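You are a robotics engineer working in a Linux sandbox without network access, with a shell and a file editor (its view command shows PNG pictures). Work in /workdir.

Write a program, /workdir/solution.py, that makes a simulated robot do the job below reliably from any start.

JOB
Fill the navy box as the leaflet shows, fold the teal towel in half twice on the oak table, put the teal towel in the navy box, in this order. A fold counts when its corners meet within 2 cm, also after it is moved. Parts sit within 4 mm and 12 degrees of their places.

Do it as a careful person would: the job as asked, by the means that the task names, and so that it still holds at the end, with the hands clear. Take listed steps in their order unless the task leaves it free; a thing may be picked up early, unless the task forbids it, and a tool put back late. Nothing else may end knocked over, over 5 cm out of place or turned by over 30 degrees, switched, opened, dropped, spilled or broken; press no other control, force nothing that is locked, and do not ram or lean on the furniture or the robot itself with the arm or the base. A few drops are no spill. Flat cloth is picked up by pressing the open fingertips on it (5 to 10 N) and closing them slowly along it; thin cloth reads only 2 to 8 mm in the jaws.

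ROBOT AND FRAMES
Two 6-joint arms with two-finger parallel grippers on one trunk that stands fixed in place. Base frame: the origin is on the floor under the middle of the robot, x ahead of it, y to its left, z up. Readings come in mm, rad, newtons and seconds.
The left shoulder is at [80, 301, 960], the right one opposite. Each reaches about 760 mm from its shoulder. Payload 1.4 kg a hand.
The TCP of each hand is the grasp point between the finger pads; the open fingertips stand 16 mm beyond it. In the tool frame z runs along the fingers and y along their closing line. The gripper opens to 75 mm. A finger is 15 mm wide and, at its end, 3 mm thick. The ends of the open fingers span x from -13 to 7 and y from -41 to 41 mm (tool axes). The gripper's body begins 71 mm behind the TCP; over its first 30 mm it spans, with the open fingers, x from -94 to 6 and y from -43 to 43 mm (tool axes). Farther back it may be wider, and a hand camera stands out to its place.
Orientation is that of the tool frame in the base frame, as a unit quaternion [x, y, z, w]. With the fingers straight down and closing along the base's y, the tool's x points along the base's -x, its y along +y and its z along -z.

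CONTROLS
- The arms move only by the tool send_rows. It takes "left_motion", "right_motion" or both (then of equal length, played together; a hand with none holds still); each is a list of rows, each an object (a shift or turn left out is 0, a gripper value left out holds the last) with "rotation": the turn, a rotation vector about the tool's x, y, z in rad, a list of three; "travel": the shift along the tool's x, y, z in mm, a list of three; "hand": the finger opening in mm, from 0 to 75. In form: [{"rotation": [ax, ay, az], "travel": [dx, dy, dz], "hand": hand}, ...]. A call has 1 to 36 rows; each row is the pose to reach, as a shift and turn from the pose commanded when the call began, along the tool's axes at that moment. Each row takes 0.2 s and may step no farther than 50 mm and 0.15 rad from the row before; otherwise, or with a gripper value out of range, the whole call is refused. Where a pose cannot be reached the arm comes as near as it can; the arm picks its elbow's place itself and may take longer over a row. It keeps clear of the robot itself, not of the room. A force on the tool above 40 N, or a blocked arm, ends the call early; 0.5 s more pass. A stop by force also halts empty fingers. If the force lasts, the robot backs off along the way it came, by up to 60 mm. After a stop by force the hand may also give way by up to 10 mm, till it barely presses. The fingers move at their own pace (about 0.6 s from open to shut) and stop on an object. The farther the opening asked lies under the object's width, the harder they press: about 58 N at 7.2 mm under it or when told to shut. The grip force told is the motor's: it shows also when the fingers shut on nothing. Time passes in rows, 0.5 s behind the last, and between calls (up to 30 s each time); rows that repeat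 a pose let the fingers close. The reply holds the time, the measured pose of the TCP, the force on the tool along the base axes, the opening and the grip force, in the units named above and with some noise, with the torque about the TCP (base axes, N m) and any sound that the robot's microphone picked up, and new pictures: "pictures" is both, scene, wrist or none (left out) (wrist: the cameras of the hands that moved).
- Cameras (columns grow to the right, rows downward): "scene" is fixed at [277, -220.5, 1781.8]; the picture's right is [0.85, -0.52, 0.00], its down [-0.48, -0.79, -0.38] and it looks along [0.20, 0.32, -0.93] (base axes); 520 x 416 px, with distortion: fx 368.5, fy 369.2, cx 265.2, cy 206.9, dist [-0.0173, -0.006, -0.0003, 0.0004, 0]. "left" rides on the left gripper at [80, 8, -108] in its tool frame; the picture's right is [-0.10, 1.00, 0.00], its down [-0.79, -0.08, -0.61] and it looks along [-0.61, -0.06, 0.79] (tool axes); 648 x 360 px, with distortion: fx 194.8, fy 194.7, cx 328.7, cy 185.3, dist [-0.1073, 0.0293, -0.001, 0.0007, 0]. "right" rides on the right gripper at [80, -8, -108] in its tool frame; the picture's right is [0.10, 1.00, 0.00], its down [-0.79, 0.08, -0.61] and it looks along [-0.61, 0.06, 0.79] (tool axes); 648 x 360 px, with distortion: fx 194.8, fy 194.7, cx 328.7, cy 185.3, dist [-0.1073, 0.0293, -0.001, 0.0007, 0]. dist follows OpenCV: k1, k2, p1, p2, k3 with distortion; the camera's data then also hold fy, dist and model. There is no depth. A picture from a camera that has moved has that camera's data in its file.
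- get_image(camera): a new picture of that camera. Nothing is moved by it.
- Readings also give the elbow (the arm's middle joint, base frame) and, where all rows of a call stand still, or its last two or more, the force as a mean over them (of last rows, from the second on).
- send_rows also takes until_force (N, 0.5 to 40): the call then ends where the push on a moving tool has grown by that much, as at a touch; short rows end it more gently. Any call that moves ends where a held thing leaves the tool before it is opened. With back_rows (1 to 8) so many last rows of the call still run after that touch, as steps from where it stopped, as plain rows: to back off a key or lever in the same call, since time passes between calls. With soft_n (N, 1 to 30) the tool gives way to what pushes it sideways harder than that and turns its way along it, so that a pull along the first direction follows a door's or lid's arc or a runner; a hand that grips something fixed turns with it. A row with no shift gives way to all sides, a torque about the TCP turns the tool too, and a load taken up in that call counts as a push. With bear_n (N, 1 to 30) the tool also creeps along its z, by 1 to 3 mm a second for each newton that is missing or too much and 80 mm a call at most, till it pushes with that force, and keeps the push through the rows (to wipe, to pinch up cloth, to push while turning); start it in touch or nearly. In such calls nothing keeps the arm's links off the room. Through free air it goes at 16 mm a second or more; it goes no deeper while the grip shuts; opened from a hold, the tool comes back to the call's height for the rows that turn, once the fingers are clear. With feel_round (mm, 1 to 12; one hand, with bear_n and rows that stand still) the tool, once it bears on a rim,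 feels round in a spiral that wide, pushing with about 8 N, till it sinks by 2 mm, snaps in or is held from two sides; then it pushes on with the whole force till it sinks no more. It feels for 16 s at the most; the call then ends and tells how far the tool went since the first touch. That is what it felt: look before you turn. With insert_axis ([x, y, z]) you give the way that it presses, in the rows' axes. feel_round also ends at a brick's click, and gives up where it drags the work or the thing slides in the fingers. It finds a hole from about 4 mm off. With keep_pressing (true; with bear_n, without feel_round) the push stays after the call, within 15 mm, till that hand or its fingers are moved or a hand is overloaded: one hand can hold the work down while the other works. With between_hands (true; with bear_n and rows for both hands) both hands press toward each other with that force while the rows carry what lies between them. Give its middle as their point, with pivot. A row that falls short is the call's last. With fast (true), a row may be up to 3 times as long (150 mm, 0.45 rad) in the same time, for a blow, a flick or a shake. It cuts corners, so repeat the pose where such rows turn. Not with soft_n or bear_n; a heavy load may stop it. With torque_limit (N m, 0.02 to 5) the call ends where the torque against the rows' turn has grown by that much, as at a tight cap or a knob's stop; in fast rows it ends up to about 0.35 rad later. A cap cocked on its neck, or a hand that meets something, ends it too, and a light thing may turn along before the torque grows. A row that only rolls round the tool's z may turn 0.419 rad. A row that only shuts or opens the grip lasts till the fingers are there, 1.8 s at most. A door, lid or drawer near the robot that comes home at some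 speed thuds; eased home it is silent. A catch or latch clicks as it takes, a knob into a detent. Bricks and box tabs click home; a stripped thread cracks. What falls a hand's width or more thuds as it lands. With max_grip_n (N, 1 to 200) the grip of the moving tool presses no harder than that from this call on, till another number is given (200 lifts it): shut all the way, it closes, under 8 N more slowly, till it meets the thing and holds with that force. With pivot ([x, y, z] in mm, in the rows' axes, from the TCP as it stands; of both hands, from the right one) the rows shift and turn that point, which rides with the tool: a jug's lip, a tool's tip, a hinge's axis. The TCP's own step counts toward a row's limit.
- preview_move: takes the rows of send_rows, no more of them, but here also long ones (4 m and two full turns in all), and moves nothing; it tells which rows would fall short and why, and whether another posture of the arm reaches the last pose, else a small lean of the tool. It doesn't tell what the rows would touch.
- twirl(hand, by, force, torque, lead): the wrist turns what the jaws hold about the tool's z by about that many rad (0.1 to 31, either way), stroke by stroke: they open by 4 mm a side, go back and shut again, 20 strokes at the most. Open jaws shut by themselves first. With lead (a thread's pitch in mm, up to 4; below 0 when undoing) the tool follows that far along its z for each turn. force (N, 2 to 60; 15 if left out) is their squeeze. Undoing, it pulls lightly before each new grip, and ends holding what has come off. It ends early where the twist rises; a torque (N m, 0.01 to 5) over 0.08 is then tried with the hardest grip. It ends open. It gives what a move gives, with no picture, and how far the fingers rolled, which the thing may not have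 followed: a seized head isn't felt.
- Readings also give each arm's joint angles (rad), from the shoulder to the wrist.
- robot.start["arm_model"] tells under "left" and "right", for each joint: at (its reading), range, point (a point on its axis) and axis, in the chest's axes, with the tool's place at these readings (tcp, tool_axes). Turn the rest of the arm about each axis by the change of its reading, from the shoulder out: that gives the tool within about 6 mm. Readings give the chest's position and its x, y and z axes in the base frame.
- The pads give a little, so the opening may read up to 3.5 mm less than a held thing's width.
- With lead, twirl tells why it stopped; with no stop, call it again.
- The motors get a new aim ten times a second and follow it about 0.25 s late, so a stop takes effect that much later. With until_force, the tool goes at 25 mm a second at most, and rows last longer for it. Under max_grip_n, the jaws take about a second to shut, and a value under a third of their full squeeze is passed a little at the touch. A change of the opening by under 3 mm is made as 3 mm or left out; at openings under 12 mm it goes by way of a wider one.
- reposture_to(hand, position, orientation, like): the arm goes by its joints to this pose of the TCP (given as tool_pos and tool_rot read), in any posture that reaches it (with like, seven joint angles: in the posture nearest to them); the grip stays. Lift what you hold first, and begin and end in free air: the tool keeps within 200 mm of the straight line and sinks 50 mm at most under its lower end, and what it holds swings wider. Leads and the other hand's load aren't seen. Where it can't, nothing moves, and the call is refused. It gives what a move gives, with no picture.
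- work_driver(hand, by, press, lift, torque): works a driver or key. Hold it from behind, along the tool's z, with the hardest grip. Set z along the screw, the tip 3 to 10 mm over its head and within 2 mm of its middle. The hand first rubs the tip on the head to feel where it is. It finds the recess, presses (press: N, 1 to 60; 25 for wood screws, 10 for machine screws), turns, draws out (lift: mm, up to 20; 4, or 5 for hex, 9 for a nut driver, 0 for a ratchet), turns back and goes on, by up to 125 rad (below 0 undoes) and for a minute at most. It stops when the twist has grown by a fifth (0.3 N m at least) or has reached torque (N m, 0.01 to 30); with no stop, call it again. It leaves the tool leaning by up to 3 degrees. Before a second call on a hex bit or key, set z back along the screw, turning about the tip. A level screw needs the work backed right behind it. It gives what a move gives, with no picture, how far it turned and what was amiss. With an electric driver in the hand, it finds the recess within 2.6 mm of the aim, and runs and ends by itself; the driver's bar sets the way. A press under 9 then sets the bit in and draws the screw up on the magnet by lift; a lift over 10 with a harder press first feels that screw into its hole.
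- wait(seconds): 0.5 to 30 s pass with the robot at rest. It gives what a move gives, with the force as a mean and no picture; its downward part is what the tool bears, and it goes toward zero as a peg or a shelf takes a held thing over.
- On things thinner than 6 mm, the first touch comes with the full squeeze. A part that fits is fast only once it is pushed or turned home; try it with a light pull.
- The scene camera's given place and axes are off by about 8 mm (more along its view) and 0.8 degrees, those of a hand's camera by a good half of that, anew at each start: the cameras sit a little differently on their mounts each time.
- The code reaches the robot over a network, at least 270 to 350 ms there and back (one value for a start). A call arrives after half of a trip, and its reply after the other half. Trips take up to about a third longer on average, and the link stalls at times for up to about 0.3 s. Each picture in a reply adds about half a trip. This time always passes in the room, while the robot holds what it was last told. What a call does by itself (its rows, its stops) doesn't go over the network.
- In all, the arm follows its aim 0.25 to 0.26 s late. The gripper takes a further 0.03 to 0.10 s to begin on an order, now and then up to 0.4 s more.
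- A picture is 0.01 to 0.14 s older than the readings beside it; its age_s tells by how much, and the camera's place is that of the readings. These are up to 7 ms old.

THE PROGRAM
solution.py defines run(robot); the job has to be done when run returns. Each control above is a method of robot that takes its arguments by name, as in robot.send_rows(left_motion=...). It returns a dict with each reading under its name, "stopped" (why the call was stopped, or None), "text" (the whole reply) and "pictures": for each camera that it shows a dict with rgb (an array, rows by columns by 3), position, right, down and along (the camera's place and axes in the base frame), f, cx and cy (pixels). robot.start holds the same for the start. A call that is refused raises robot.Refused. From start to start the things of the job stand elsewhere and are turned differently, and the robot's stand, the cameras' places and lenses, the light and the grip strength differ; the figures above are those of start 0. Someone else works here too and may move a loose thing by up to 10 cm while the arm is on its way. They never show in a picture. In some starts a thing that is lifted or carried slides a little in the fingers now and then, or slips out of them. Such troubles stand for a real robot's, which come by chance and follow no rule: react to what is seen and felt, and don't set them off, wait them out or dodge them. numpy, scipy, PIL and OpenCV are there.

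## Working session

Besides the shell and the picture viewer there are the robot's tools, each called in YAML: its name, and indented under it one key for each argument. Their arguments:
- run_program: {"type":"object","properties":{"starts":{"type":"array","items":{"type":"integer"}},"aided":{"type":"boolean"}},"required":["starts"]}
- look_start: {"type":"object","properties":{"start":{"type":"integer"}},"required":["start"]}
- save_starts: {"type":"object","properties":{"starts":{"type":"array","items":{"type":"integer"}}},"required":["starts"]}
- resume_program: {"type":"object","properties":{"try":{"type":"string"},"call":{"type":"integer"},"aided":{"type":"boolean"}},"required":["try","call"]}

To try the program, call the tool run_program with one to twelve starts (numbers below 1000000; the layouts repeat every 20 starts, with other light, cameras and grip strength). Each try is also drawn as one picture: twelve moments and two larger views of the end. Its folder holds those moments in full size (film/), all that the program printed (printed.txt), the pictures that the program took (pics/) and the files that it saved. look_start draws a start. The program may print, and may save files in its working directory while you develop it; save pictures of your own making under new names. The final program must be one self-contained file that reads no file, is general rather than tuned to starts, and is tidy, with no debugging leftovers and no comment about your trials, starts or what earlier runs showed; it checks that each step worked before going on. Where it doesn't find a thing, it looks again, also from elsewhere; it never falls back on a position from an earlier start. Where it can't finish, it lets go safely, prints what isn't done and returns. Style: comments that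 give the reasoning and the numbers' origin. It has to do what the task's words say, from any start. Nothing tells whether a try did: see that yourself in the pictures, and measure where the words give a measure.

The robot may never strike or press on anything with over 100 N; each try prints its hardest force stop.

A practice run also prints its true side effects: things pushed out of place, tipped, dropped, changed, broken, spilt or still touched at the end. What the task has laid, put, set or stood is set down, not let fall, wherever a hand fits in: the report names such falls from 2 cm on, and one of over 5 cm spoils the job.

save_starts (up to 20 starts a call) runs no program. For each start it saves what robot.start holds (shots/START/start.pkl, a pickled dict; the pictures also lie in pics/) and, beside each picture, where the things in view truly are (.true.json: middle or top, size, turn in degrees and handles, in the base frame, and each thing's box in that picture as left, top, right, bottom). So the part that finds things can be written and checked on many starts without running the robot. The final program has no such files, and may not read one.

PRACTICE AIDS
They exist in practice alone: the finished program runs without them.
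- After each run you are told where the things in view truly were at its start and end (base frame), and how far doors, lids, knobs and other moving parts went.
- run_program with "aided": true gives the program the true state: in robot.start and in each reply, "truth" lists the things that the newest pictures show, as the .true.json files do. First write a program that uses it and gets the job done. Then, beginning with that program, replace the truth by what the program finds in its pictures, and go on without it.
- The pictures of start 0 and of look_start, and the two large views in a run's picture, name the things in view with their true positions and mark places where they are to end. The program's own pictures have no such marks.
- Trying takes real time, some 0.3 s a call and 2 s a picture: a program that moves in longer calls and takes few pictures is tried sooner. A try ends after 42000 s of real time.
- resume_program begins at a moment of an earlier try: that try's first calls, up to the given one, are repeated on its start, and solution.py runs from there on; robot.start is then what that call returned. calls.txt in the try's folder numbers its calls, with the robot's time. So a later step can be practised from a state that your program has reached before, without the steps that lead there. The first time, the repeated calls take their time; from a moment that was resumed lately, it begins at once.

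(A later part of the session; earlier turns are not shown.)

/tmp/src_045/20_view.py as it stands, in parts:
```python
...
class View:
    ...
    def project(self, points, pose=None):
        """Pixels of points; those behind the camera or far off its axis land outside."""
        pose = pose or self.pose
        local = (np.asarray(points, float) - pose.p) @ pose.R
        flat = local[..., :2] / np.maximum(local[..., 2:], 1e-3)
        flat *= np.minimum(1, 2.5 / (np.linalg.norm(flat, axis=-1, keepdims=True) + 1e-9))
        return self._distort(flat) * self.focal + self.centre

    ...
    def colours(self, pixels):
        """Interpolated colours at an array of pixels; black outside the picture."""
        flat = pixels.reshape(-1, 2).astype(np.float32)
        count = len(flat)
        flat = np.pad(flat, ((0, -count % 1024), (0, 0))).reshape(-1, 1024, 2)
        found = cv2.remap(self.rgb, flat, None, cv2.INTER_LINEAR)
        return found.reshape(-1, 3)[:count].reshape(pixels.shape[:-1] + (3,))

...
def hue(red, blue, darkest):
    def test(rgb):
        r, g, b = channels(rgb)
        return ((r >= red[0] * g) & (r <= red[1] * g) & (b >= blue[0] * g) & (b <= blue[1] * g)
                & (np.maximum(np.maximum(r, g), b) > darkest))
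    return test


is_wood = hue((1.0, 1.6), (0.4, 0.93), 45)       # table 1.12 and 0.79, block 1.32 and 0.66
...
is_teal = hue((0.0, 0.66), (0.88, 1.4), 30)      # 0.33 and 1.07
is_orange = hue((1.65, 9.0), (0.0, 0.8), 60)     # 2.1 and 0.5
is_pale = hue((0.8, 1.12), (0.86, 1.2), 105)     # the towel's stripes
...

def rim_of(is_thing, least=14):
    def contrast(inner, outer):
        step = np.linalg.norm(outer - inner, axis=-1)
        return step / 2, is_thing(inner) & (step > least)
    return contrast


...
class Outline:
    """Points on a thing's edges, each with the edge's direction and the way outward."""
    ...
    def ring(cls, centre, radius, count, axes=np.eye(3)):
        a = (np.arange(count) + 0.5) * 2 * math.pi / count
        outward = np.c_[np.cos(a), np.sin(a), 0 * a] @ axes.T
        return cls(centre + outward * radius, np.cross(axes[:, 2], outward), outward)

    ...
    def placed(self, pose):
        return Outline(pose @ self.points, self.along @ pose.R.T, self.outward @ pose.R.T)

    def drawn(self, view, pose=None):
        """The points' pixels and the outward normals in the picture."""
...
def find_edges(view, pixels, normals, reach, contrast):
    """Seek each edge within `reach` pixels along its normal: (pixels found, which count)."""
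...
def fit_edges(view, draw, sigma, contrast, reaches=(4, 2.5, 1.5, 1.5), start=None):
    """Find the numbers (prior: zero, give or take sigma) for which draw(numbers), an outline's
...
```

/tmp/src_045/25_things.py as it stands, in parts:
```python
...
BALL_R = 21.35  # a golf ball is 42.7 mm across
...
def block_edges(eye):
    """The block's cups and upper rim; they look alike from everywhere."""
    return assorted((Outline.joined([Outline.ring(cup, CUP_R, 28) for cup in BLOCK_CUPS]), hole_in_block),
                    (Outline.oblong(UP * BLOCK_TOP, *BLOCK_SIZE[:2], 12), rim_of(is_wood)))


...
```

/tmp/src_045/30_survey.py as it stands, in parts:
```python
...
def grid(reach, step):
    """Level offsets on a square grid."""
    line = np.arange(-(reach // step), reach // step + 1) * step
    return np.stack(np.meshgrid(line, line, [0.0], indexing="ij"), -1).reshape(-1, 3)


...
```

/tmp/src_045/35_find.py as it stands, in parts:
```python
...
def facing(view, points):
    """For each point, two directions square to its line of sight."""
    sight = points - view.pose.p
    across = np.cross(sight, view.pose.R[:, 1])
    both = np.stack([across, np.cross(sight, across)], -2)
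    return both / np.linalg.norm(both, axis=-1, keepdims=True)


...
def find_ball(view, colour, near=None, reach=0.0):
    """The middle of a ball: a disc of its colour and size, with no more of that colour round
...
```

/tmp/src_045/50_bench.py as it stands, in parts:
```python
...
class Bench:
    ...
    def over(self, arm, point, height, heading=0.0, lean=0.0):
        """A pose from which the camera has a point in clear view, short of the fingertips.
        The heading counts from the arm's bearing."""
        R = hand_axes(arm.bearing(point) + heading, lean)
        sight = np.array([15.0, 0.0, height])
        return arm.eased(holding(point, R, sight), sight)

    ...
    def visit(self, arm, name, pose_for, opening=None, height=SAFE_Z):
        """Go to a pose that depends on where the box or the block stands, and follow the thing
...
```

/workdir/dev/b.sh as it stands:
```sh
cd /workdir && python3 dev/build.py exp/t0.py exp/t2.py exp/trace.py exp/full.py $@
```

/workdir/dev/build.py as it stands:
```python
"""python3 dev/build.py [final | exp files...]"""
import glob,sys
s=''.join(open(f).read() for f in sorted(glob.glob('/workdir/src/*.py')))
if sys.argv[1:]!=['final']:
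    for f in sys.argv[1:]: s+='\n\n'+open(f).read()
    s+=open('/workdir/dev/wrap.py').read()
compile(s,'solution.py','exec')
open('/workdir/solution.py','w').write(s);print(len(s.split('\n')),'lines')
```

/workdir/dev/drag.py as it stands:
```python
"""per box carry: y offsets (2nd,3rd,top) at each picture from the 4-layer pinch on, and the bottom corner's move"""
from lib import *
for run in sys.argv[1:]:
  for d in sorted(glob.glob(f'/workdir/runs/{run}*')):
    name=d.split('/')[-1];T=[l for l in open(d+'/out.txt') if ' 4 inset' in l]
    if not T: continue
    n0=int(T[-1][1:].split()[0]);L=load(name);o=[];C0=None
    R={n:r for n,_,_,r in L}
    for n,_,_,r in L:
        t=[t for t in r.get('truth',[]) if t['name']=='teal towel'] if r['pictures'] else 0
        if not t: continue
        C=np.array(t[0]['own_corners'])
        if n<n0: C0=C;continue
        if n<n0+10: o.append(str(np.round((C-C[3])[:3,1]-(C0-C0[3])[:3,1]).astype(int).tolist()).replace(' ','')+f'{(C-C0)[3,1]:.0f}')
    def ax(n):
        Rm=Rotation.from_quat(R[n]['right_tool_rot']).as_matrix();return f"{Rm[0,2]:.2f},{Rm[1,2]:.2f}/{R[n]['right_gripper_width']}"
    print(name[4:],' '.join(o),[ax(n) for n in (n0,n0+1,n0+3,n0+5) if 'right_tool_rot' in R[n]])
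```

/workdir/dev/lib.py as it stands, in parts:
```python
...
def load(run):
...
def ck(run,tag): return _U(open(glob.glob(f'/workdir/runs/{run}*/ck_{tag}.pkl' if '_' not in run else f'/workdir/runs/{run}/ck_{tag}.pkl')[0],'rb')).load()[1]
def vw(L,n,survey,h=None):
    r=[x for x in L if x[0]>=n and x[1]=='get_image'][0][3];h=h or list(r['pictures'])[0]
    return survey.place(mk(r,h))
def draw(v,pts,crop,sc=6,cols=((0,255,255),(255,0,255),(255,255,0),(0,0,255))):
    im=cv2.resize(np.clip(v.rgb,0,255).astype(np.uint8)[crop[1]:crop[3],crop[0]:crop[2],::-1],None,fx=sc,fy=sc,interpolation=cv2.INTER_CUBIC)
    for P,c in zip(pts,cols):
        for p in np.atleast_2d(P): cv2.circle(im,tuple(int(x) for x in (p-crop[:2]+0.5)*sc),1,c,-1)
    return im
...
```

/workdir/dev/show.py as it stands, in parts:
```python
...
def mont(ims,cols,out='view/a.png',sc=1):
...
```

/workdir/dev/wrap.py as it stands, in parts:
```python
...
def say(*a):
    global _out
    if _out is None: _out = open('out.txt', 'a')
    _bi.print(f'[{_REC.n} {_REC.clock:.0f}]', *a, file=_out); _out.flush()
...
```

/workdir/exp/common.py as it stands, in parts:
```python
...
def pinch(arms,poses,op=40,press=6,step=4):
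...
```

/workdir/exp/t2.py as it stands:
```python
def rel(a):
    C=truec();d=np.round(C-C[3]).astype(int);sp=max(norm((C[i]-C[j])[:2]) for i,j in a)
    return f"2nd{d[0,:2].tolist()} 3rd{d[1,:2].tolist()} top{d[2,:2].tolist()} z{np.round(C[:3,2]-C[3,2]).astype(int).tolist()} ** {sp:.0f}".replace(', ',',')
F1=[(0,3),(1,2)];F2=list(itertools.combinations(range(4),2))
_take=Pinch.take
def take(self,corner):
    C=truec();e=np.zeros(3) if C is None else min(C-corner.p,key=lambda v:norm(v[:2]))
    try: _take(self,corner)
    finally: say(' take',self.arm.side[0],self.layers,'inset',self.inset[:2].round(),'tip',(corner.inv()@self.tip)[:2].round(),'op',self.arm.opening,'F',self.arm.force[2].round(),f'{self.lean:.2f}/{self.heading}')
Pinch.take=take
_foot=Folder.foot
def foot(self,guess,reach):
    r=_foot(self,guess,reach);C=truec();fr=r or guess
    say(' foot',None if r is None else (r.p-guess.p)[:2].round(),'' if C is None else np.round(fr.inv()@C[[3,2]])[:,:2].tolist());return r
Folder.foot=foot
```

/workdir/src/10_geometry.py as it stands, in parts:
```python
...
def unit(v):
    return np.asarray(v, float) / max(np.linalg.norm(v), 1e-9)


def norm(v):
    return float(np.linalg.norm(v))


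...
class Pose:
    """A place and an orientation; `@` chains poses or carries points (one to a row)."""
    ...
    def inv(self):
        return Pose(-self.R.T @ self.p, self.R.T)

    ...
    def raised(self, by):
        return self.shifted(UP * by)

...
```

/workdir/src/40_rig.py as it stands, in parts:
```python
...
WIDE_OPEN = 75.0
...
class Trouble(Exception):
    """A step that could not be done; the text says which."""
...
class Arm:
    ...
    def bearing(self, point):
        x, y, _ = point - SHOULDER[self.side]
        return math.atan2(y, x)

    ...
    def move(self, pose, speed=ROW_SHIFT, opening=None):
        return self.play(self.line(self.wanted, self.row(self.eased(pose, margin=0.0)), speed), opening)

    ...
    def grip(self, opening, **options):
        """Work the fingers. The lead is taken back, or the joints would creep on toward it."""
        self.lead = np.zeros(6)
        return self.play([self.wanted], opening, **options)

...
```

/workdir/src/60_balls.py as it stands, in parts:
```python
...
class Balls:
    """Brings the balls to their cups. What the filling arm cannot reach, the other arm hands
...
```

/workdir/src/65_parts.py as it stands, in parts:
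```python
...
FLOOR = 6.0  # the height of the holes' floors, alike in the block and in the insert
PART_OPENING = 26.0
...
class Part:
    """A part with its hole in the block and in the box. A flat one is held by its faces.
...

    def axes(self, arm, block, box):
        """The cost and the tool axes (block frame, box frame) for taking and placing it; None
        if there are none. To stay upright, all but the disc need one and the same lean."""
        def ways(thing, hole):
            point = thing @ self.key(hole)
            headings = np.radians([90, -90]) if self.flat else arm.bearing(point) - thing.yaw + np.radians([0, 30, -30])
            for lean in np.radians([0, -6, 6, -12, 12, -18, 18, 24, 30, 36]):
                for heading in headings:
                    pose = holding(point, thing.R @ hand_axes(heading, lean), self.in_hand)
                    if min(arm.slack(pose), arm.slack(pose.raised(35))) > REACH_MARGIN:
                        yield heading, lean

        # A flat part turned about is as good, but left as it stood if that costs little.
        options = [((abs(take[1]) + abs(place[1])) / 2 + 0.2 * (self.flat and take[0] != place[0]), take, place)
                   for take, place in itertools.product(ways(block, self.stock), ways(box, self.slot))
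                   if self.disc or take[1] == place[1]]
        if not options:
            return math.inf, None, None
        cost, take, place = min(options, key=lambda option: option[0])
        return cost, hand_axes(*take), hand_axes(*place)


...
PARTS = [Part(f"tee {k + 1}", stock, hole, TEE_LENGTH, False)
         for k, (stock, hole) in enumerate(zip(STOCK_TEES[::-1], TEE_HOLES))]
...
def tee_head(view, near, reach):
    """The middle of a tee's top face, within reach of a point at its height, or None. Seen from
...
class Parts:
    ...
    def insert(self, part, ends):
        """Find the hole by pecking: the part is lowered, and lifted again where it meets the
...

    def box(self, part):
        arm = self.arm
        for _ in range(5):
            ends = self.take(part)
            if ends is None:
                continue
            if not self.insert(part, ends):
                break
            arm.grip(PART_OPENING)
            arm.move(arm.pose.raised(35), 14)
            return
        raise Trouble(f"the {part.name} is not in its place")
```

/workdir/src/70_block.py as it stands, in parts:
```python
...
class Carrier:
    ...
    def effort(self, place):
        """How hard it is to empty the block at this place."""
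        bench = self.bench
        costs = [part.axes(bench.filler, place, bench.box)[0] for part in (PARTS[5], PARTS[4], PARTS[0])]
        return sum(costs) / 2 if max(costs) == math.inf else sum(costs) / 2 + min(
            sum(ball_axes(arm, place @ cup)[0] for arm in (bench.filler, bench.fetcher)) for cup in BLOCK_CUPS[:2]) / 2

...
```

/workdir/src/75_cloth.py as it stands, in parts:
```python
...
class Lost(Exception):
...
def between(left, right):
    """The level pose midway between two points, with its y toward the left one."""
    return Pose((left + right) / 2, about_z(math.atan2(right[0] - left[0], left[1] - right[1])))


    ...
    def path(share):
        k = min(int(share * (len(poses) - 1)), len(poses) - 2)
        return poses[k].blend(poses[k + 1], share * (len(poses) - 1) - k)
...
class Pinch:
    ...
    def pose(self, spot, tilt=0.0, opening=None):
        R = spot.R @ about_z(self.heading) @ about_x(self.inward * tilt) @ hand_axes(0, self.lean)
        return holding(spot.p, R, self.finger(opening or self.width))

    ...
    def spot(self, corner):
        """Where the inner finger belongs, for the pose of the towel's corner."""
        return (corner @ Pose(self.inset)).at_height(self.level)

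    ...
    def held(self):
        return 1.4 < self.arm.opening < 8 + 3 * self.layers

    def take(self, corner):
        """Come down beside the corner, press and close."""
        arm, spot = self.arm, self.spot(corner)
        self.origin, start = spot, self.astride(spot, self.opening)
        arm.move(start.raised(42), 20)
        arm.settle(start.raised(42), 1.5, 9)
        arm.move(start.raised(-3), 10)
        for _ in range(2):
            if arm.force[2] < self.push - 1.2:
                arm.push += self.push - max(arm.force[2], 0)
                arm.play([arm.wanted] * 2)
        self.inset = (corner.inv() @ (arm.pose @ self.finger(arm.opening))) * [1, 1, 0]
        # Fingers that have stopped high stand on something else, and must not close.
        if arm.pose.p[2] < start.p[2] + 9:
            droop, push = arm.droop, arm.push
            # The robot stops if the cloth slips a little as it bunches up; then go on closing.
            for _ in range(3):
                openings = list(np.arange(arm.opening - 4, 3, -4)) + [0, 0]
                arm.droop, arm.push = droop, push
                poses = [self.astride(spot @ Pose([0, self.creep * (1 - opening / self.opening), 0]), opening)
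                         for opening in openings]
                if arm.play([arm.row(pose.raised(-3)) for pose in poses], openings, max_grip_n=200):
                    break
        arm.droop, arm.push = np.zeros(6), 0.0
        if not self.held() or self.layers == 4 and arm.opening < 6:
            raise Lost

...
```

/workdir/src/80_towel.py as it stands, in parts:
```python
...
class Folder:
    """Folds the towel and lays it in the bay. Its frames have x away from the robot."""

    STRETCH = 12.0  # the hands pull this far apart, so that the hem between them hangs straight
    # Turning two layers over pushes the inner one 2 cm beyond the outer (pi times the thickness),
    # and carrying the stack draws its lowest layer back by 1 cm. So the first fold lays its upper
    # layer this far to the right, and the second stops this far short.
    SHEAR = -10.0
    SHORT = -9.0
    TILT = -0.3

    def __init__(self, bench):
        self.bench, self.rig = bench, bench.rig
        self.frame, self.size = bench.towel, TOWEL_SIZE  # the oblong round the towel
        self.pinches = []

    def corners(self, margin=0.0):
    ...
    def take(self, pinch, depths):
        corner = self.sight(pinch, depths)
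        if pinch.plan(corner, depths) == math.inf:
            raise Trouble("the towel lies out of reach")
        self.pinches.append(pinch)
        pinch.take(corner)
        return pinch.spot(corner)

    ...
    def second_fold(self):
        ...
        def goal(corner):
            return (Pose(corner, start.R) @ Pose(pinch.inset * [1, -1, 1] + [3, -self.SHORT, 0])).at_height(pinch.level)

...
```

```bash
cd /workdir && cat > dev/t_ball.py <<'E'
from lib import *
import os
if not os.path.exists('/tmp/balls.pkl'):
    D=[]
    for d in sorted(glob.glob('/workdir/runs/067*')):
        run=d.split('/')[-1];L=load(run);b=ck(run,'balls')[0]
        for l in open(d+'/out.txt'):
            m=re.match(r'\[(\d+) \d+\] Balls.look_again \((\w+),(\w+)\) -> (None|\[.*?\]) T(\[.*?\])',l)
            if not m: continue
            n=int(m[1]);n=max(x[0] for x in L if x[0]<=n and x[1]=='get_image' and m[2] in x[3]['pictures'])
            v=vw(L,n,b.survey);v.rgb=v.rgb.astype(np.float16);D.append((run,n,m[3],v,np.array(eval(m[5]))+b.OFF))
    pickle.dump(D,open('/tmp/balls.pkl','wb'))
D=pickle.load(open('/tmp/balls.pkl','rb'));rng=np.random.default_rng(0);fail=[];sp=[];er=[]
for run,n,col,v,T in D:
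    v.rgb=v.rgb.astype(np.float32);rs=[find_ball(v,col,T+rng.uniform(-1,1,3)*[15,15,0]+[0,0,dz],45) for dz in (-6,0,6)]
    if any(r is None for r in rs): fail.append((run[9:],n,col[0],sum(r is None for r in rs)))
    rs=[r for r in rs if r is not None]
    if len(rs)>1: sp.append(np.ptp(rs,axis=0).max());er.append(norm(np.median(rs,0)-T))
print(len(D),fail,'spread',np.percentile(sp,[50,90,99,100]),'err',np.percentile(er,[50,90,99,100]))
E
python3 dev/t_ball.py
python3 - <<'E'
import sys;sys.path.insert(0,'dev');from ed import *
between('src/35_find.py','    across = facing(view, middle)',None,'''    # Its size in the picture tells its distance, so a ball that sits higher comes out right too.
    # A flat line of sight may have put the guess 2 cm off; a near ball is sized roughly first.
    fitted = middle
    for reaches in [(8, 4, 2)] * (view.name != "scene") + [(4, 2.5, 1.5, 1.5)]:
        across = facing(view, fitted)
        rim = Outline.ring(fitted, BALL_R, 32, np.c_[across.T, np.cross(*across)])
        fit = fit_edges(view, lambda shift: rim.placed(Pose(shift)).drawn(view), np.array([1.5, 1.5, 1]) * reaches[0],
                        rim_of(is_ball, 25), reaches)
        fitted = fitted + fit.values
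    if fit.used.sum() >= 13:
        return fitted
    return middle if view.name == "scene" else None
''')
E
python3 dev/t_ball.py
```

```text
224 [('11', 120, 'w', 1), ('11', 124, 'w', 1), ('11', 128, 'w', 1), ('11', 130, 'w', 1), ('20', 57, 'p', 2), ('20', 118, 'w', 1), ('20', 120, 'w', 3), ('20', 124, 'w', 1), ('20', 126, 'w', 1), ('7', 63, 'w', 1), ('7', 65, 'w', 1), ('9', 65, 'p', 3)] spread [ 0.3   1.01 19.83 24.99] err [ 3.91  7.6  16.72 24.35]
224 [('11', 120, 'w', 2), ('11', 128, 'w', 1), ('20', 57, 'p', 2), ('7', 65, 'w', 1), ('9', 65, 'p', 3)] spread [ 0.08  0.24  2.37 20.  ] err [ 3.92  7.35 11.5  20.79]
```

```bash
cd /workdir && cat > dev/x.py <<'E'
from lib import *
import lib
D=pickle.load(open('/tmp/balls.pkl','rb'));ims=[];_f=lib.fit_edges
for run,n,col,v,T in D:
    if (run[9:],n) not in (('11',120),('20',57),('7',65),('9',65)): continue
    v.rgb=v.rgb.astype(np.float32);rec=[]
    def f(view,dr,*a,**k):
        r=_f(view,dr,*a,**k);px,nm=dr(r.values);rec.append((px,r.used,find_edges(view,px,nm,3,a[1])));return r
    lib.fit_edges=f
    print(find_ball(v,col,T-[0,0,6],45),T,[x[1].sum() for x in rec])
    c=v.project(T).astype(int);px,used,(fo,good)=rec[-1]
    ims.append(draw(v,[px[used],px[~used],fo[good]],np.r_[c-42,c+42],3))
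mont(ims,4)
E
python3 dev/x.py
```

```text
[704.94 449.77 756.7 ] [683.92 450.86 761.  ] [np.int64(13), np.int64(13)]
[477.89 522.32 762.38] [481.47 521.32 761.  ] [np.int64(13), np.int64(13)]
None [671.75  69.43 761.  ] [np.int64(10), np.int64(10)]
None [632.71 578.84 761.  ] [np.int64(11), np.int64(11)]
```

View /workdir/view/a.png

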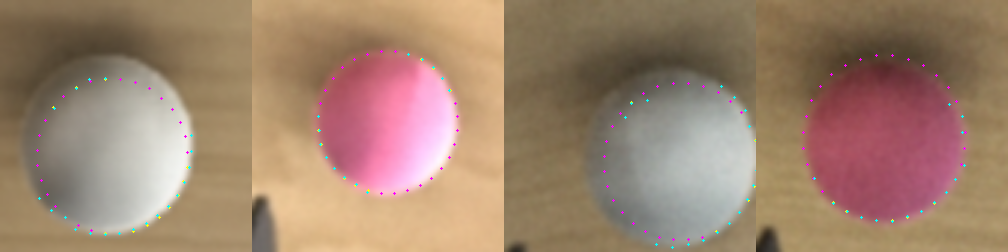

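```bash
cd /workdir && python3 - <<'E'
import sys;sys.path.insert(0,'dev');from ed import *
sub('src/35_find.py','rim_of(is_ball, 25), reaches)','rim_of_ball(np.median(inner[score.argmax()], 0)), reaches)')
sub('src/20_view.py','''def rim_of(is_thing, least=14):
    def contrast(inner, outer):
        step = np.linalg.norm(outer - inner, axis=-1)
        return step / 2, is_thing(inner) & (step > least)
    return contrast
''','''def rim_of_block(inner, outer):
    step = np.linalg.norm(outer - inner, axis=-1)
    return step / 2, is_wood(inner) & (step > 14)


def rim_of_ball(colour):
    """A ball's shaded side takes on the table's tint; it need only be nearer to its own."""
    def unlike(rgb):
        return np.linalg.norm(rgb / (rgb.sum(-1, keepdims=True) + 1) - colour / colour.sum(), axis=-1)

    def contrast(inner, outer):
        step = np.linalg.norm(outer - inner, axis=-1)
        return step / 2, (unlike(inner) < 0.85 * unlike(outer)) & (step > 10)
    return contrast
''')
sub('src/25_things.py','rim_of(is_wood)','rim_of_block')
E
grep -n "rim_of(" src/*; python3 dev/t_ball.py;python3 dev/x.py
```

```text
224 [('20', 120, 'w', 1)] spread [ 0.07  0.18  4.4  43.48] err [ 3.98  7.45 11.76 22.21]
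[708.95 452.02 752.78] [683.92 450.86 761.  ] [np.int64(16), np.int64(18)]
[478.07 521.86 761.21] [481.47 521.32 761.  ] [np.int64(19), np.int64(19)]
[676.55  77.17 769.03] [671.75  69.43 761.  ] [np.int64(32), np.int64(31)]
[636.38 580.32 762.55] [632.71 578.84 761.  ] [np.int64(27), np.int64(26)]
```

```bash
cd /workdir && python3 - <<'E'
import sys;sys.path.insert(0,'dev');from ed import *
between('src/35_find.py','    # Its size in the picture tells its distance',None,'''    across = facing(view, middle)
    contrast = rim_of_ball(np.median(inner[score.argmax()], 0))

    def fitted(guess):
        rim = Outline.ring(guess, BALL_R, 32, np.c_[across.T, np.cross(*across)])
        fit = fit_edges(view, lambda shift: rim.placed(Pose(shift)).drawn(view), [8, 8, 6], contrast,
                        (4, 4, 2.5, 1.5, 1.5))
        return fit.used.sum(), guess + fit.values

    # Its size in the picture tells its distance, so a ball that sits higher comes out right too.
    # A flat line of sight may have put the guess 3 cm off, which is too far for a single fit.
    count, place = max((fitted(middle + unit(middle - view.pose.p) * more) for more in (0, -14, 14, -28, 28)),
                       key=lambda option: option[0])
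    if count >= 15:
        return place
    return middle if view.name == "scene" else None
''')
E
python3 dev/t_ball.py; ls dev; cat dev/t_find.py 2>/dev/null | head -30
```

```text
224 [] spread [0.13 0.33 1.09 2.4 ] err [ 3.92  7.33 10.26 12.11]
b.sh
base0.py
bedlean.py
blkposes.pkl
build.py
calls.py
cam0.py
col.py
drag.py
ed.py
fit0.py
fit1.py
fit2.py
flip.py
fr.py
g.sh
held.py
ideal.py
kin0.py
lag.py
leaf.py
lib.py
mont.py
pics.py
rep.py
show.py
stiff.py
summ.py
t.sh
t_ball.py
t_dry.py
t_find.py
t_plan.py
t_survey.py
t_towel.py
tips0.py
tips1.py
wrap.py
x.py
from lib import *
import time
def e(p,t,yaw=None):
    if p is None: return '   --   '
    if t is None: return '   ??   '
    q=p.p if hasattr(p,'p') else p
    return f"{norm((q-t['centre'])[:2]):3.0f}"+(f"/{math.degrees(wrapped(p.yaw-math.radians(t['yaw']+90))):4.0f}" if yaw else '     ')
for s in range(int(sys.argv[1]),int(sys.argv[2])):
    st,T=shot(s);v=View('scene',st['pictures']['scene']);t0=time.time()
    b,k=find_box(v),find_block(v)
    sp=[(lambda r:'-' if r is None else '+')(Landmark(ed,p).spot(v,10)) if p else ' ' for ed,p in((box_edges,b),(block_edges,k))]
    print(s,e(b,T.get('navy box'),1),sp[0],e(k,T.get('wooden stock block'),1),sp[1],e(find_towel(v,TOWEL_SIZE),T.get('teal towel')),*[e(find_ball(v,c),T.get(c+' gift ball'))[:5] for c in BALL_CUPS],f'{time.time()-t0:.1f}')
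```

```bash
cd /workdir && python3 - <<'E'
import sys;sys.path.insert(0,'dev');from ed import *
between('src/35_find.py','    # A flat line of sight may','    if count >= 15','''    # A flat line of sight may have put the guess 3 cm off; from near by, that defeats a single fit.
    shifts = (0, -14, 14, -28, 28) if norm(middle - view.pose.p) < 250 else (0,)
    count, place = max((fitted(middle + unit(middle - view.pose.p) * shift) for shift in shifts),
                       key=lambda option: option[0])
''')
sub('src/70_block.py','(PARTS[5], PARTS[4], PARTS[0])','PARTS[3:]')
between('src/65_parts.py','    def box(self, part):',None,'''    def in_place(self, part):
        """Whether the part is seen to stand in its hole, from either of two sides."""
        bench, arm = self.bench, self.arm
        for heading in (0.25, -0.25):
            def above(box):
                point = box @ part.slot
                return bench.over(arm, point, 100, box.yaw + heading - arm.bearing(point))

            view, here = bench.visit(arm, "box", above, WIDE_OPEN)
            if here is not None and part.shows(view, bench.box, part.slot):
                return True
        return False

    def box(self, part):
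        arm, ends = self.arm, None
        for _ in range(6):
            if not self.held(part):
                ends = self.take(part)
            if ends is not None and (self.insert(part, ends) or not self.held(part)):
                arm.grip(PART_OPENING)
                arm.move(arm.pose.raised(35), 14)
                if self.in_place(part):
                    return
        raise Trouble(f"the {part.name} is not in its place")
''')
sub('src/65_parts.py','''    def axes(self, arm, block, box):''','''    def shows(self, view, thing, hole):
        """Whether a picture shows the part upright in a hole: a tee's head, or a flat part's face."""
        if not self.flat:
            return tee_head(view, thing @ self.key(hole), 8) is not None
        face = np.array([hole[0], hole[1], FLOOR + self.length - 10]) + grid(5, 1.0)[:, ::-1]
        return (is_red if self.disc else is_grey)(view.colours(view.project(thing @ face))).mean() > 0.5

    def axes(self, arm, block, box):''')
sub('src/20_view.py','is_orange = hue((1.65, 9.0), (0.0, 0.8), 60)     # 2.1 and 0.5','is_red = hue((1.8, 99.0), (0.0, 2.0), 35)        # the marker')
sub('src/80_towel.py','    SHORT = -9.0','    SHORT = -20.0','[3, -self.SHORT, 0]','[2, -self.SHORT - 20 * max(pinch.lean - 0.25, 0), 0]','SHEAR = -10.0','SHEAR = -11.0')
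sub('src/75_cloth.py','if not self.held() or self.layers == 4 and arm.opening < 6:','if not self.held() or self.layers > 1 and arm.opening < 4 + self.layers / 2:')
E
grep -n is_orange src/*; cat > dev/x.py <<'E'
from lib import *
ims=[]
for d in sorted(glob.glob('/workdir/runs/067*')):
    run=d.split('/')[-1];T=[l for l in open(d+'/out.txt') if 'Parts.take (tee 1' in l]
    L=load(run);b=ck(run,'balls')[0];n0=int([l for l in open(d+'/out.txt') if 'checkpoint balls' in l][0][1:].split()[0])
    v=vw(L,n0+1,b.survey);sg=b.marks['block'].spot(v,8);blk=v.pose@sg[0].inv();o=[]
    for part in PARTS[4:]:
        hole=part.stock;face = np.array([hole[0], hole[1], FLOOR + part.length - 10]) + grid(5, 1.0)[:, ::-1]
        c=v.colours(v.project(blk@face));o.append((np.median(c,0).round().tolist(),(is_red if part.disc else is_grey)(c).mean().round(2).item()))
    print(run,o)
    c=v.project(blk@[60,-37,50]).astype(int);ims.append(draw(v,[v.project(blk@face)[::12]],np.r_[c-40,c+40],2))
mont(ims,6)
E
python3 dev/x.py
```

```text
067_start10 [([43.0, 42.0, 39.0], 1.0), ([40.0, 40.0, 37.0], 0.0)]
067_start11 [([74.0, 57.0, 41.0], 0.35), ([110.0, 100.0, 92.0], 0.12)]
067_start12 [([45.0, 44.0, 42.0], 0.76), ([121.0, 85.0, 78.0], 0.4)]
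067_start14 [([41.0, 41.0, 41.0], 0.77), ([103.0, 69.0, 66.0], 0.4)]
067_start15 [([49.0, 53.0, 56.0], 1.0), ([37.0, 40.0, 43.0], 0.0)]
067_start16 [([41.0, 45.0, 43.0], 0.79), ([96.0, 73.0, 69.0], 0.31)]
067_start17 [([95.0, 73.0, 49.0], 0.0), ([153.0, 131.0, 128.0], 0.28)]
067_start18 [([41.0, 41.0, 38.0], 0.64), ([107.0, 71.0, 67.0], 0.42)]
067_start20 [([38.0, 41.0, 42.0], 1.0), ([40.0, 43.0, 44.0], 0.02)]
067_start5 [([44.0, 43.0, 43.0], 0.63), ([115.0, 85.0, 83.0], 0.32)]
067_start7 [([46.0, 45.0, 45.0], 0.83), ([107.0, 80.0, 77.0], 0.21)]
067_start9 [([90.0, 72.0, 45.0], 0.22), ([109.0, 105.0, 97.0], 0.04)]
```

View /workdir/view/a.png

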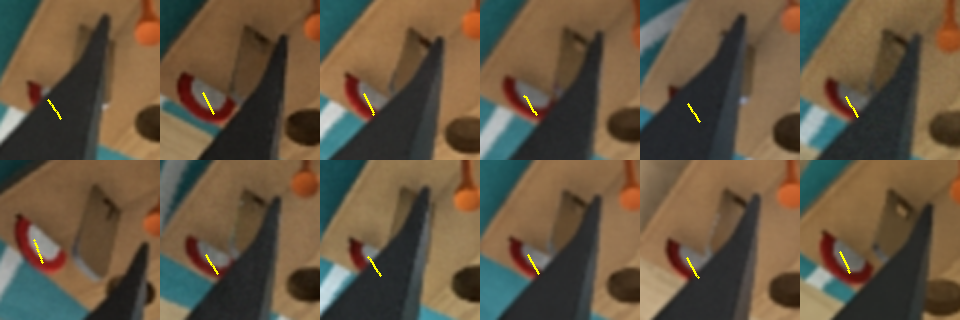

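```bash
cd /workdir && cat > exp/x.py <<'E'
_shows=Part.shows
def shows(p,v,t,h):
    r=_shows(p,v,t,h);say('   shows',p.name,r);return True
Part.shows=shows
E
sh dev/b.sh exp/x.py
cat > dev/tw.sh <<'E'
for d in /workdir/runs/$1*; do echo ${d##*/}; grep -h "take [lr] [24]\|NOTE\|  ! \|Error" $d/out.txt | grep -v "towel \[2[789]" | sed 's/^\[\([0-9]*\) [0-9]*\]/\1/;s/NOTE towel//;s/  */ /g;s/\. /,/g;s/\.\]/]/g;s/take //;s/inset //' | cut -c1-130 | tr '\n' '|'; echo; done
E
```

```text
2489 lines
```

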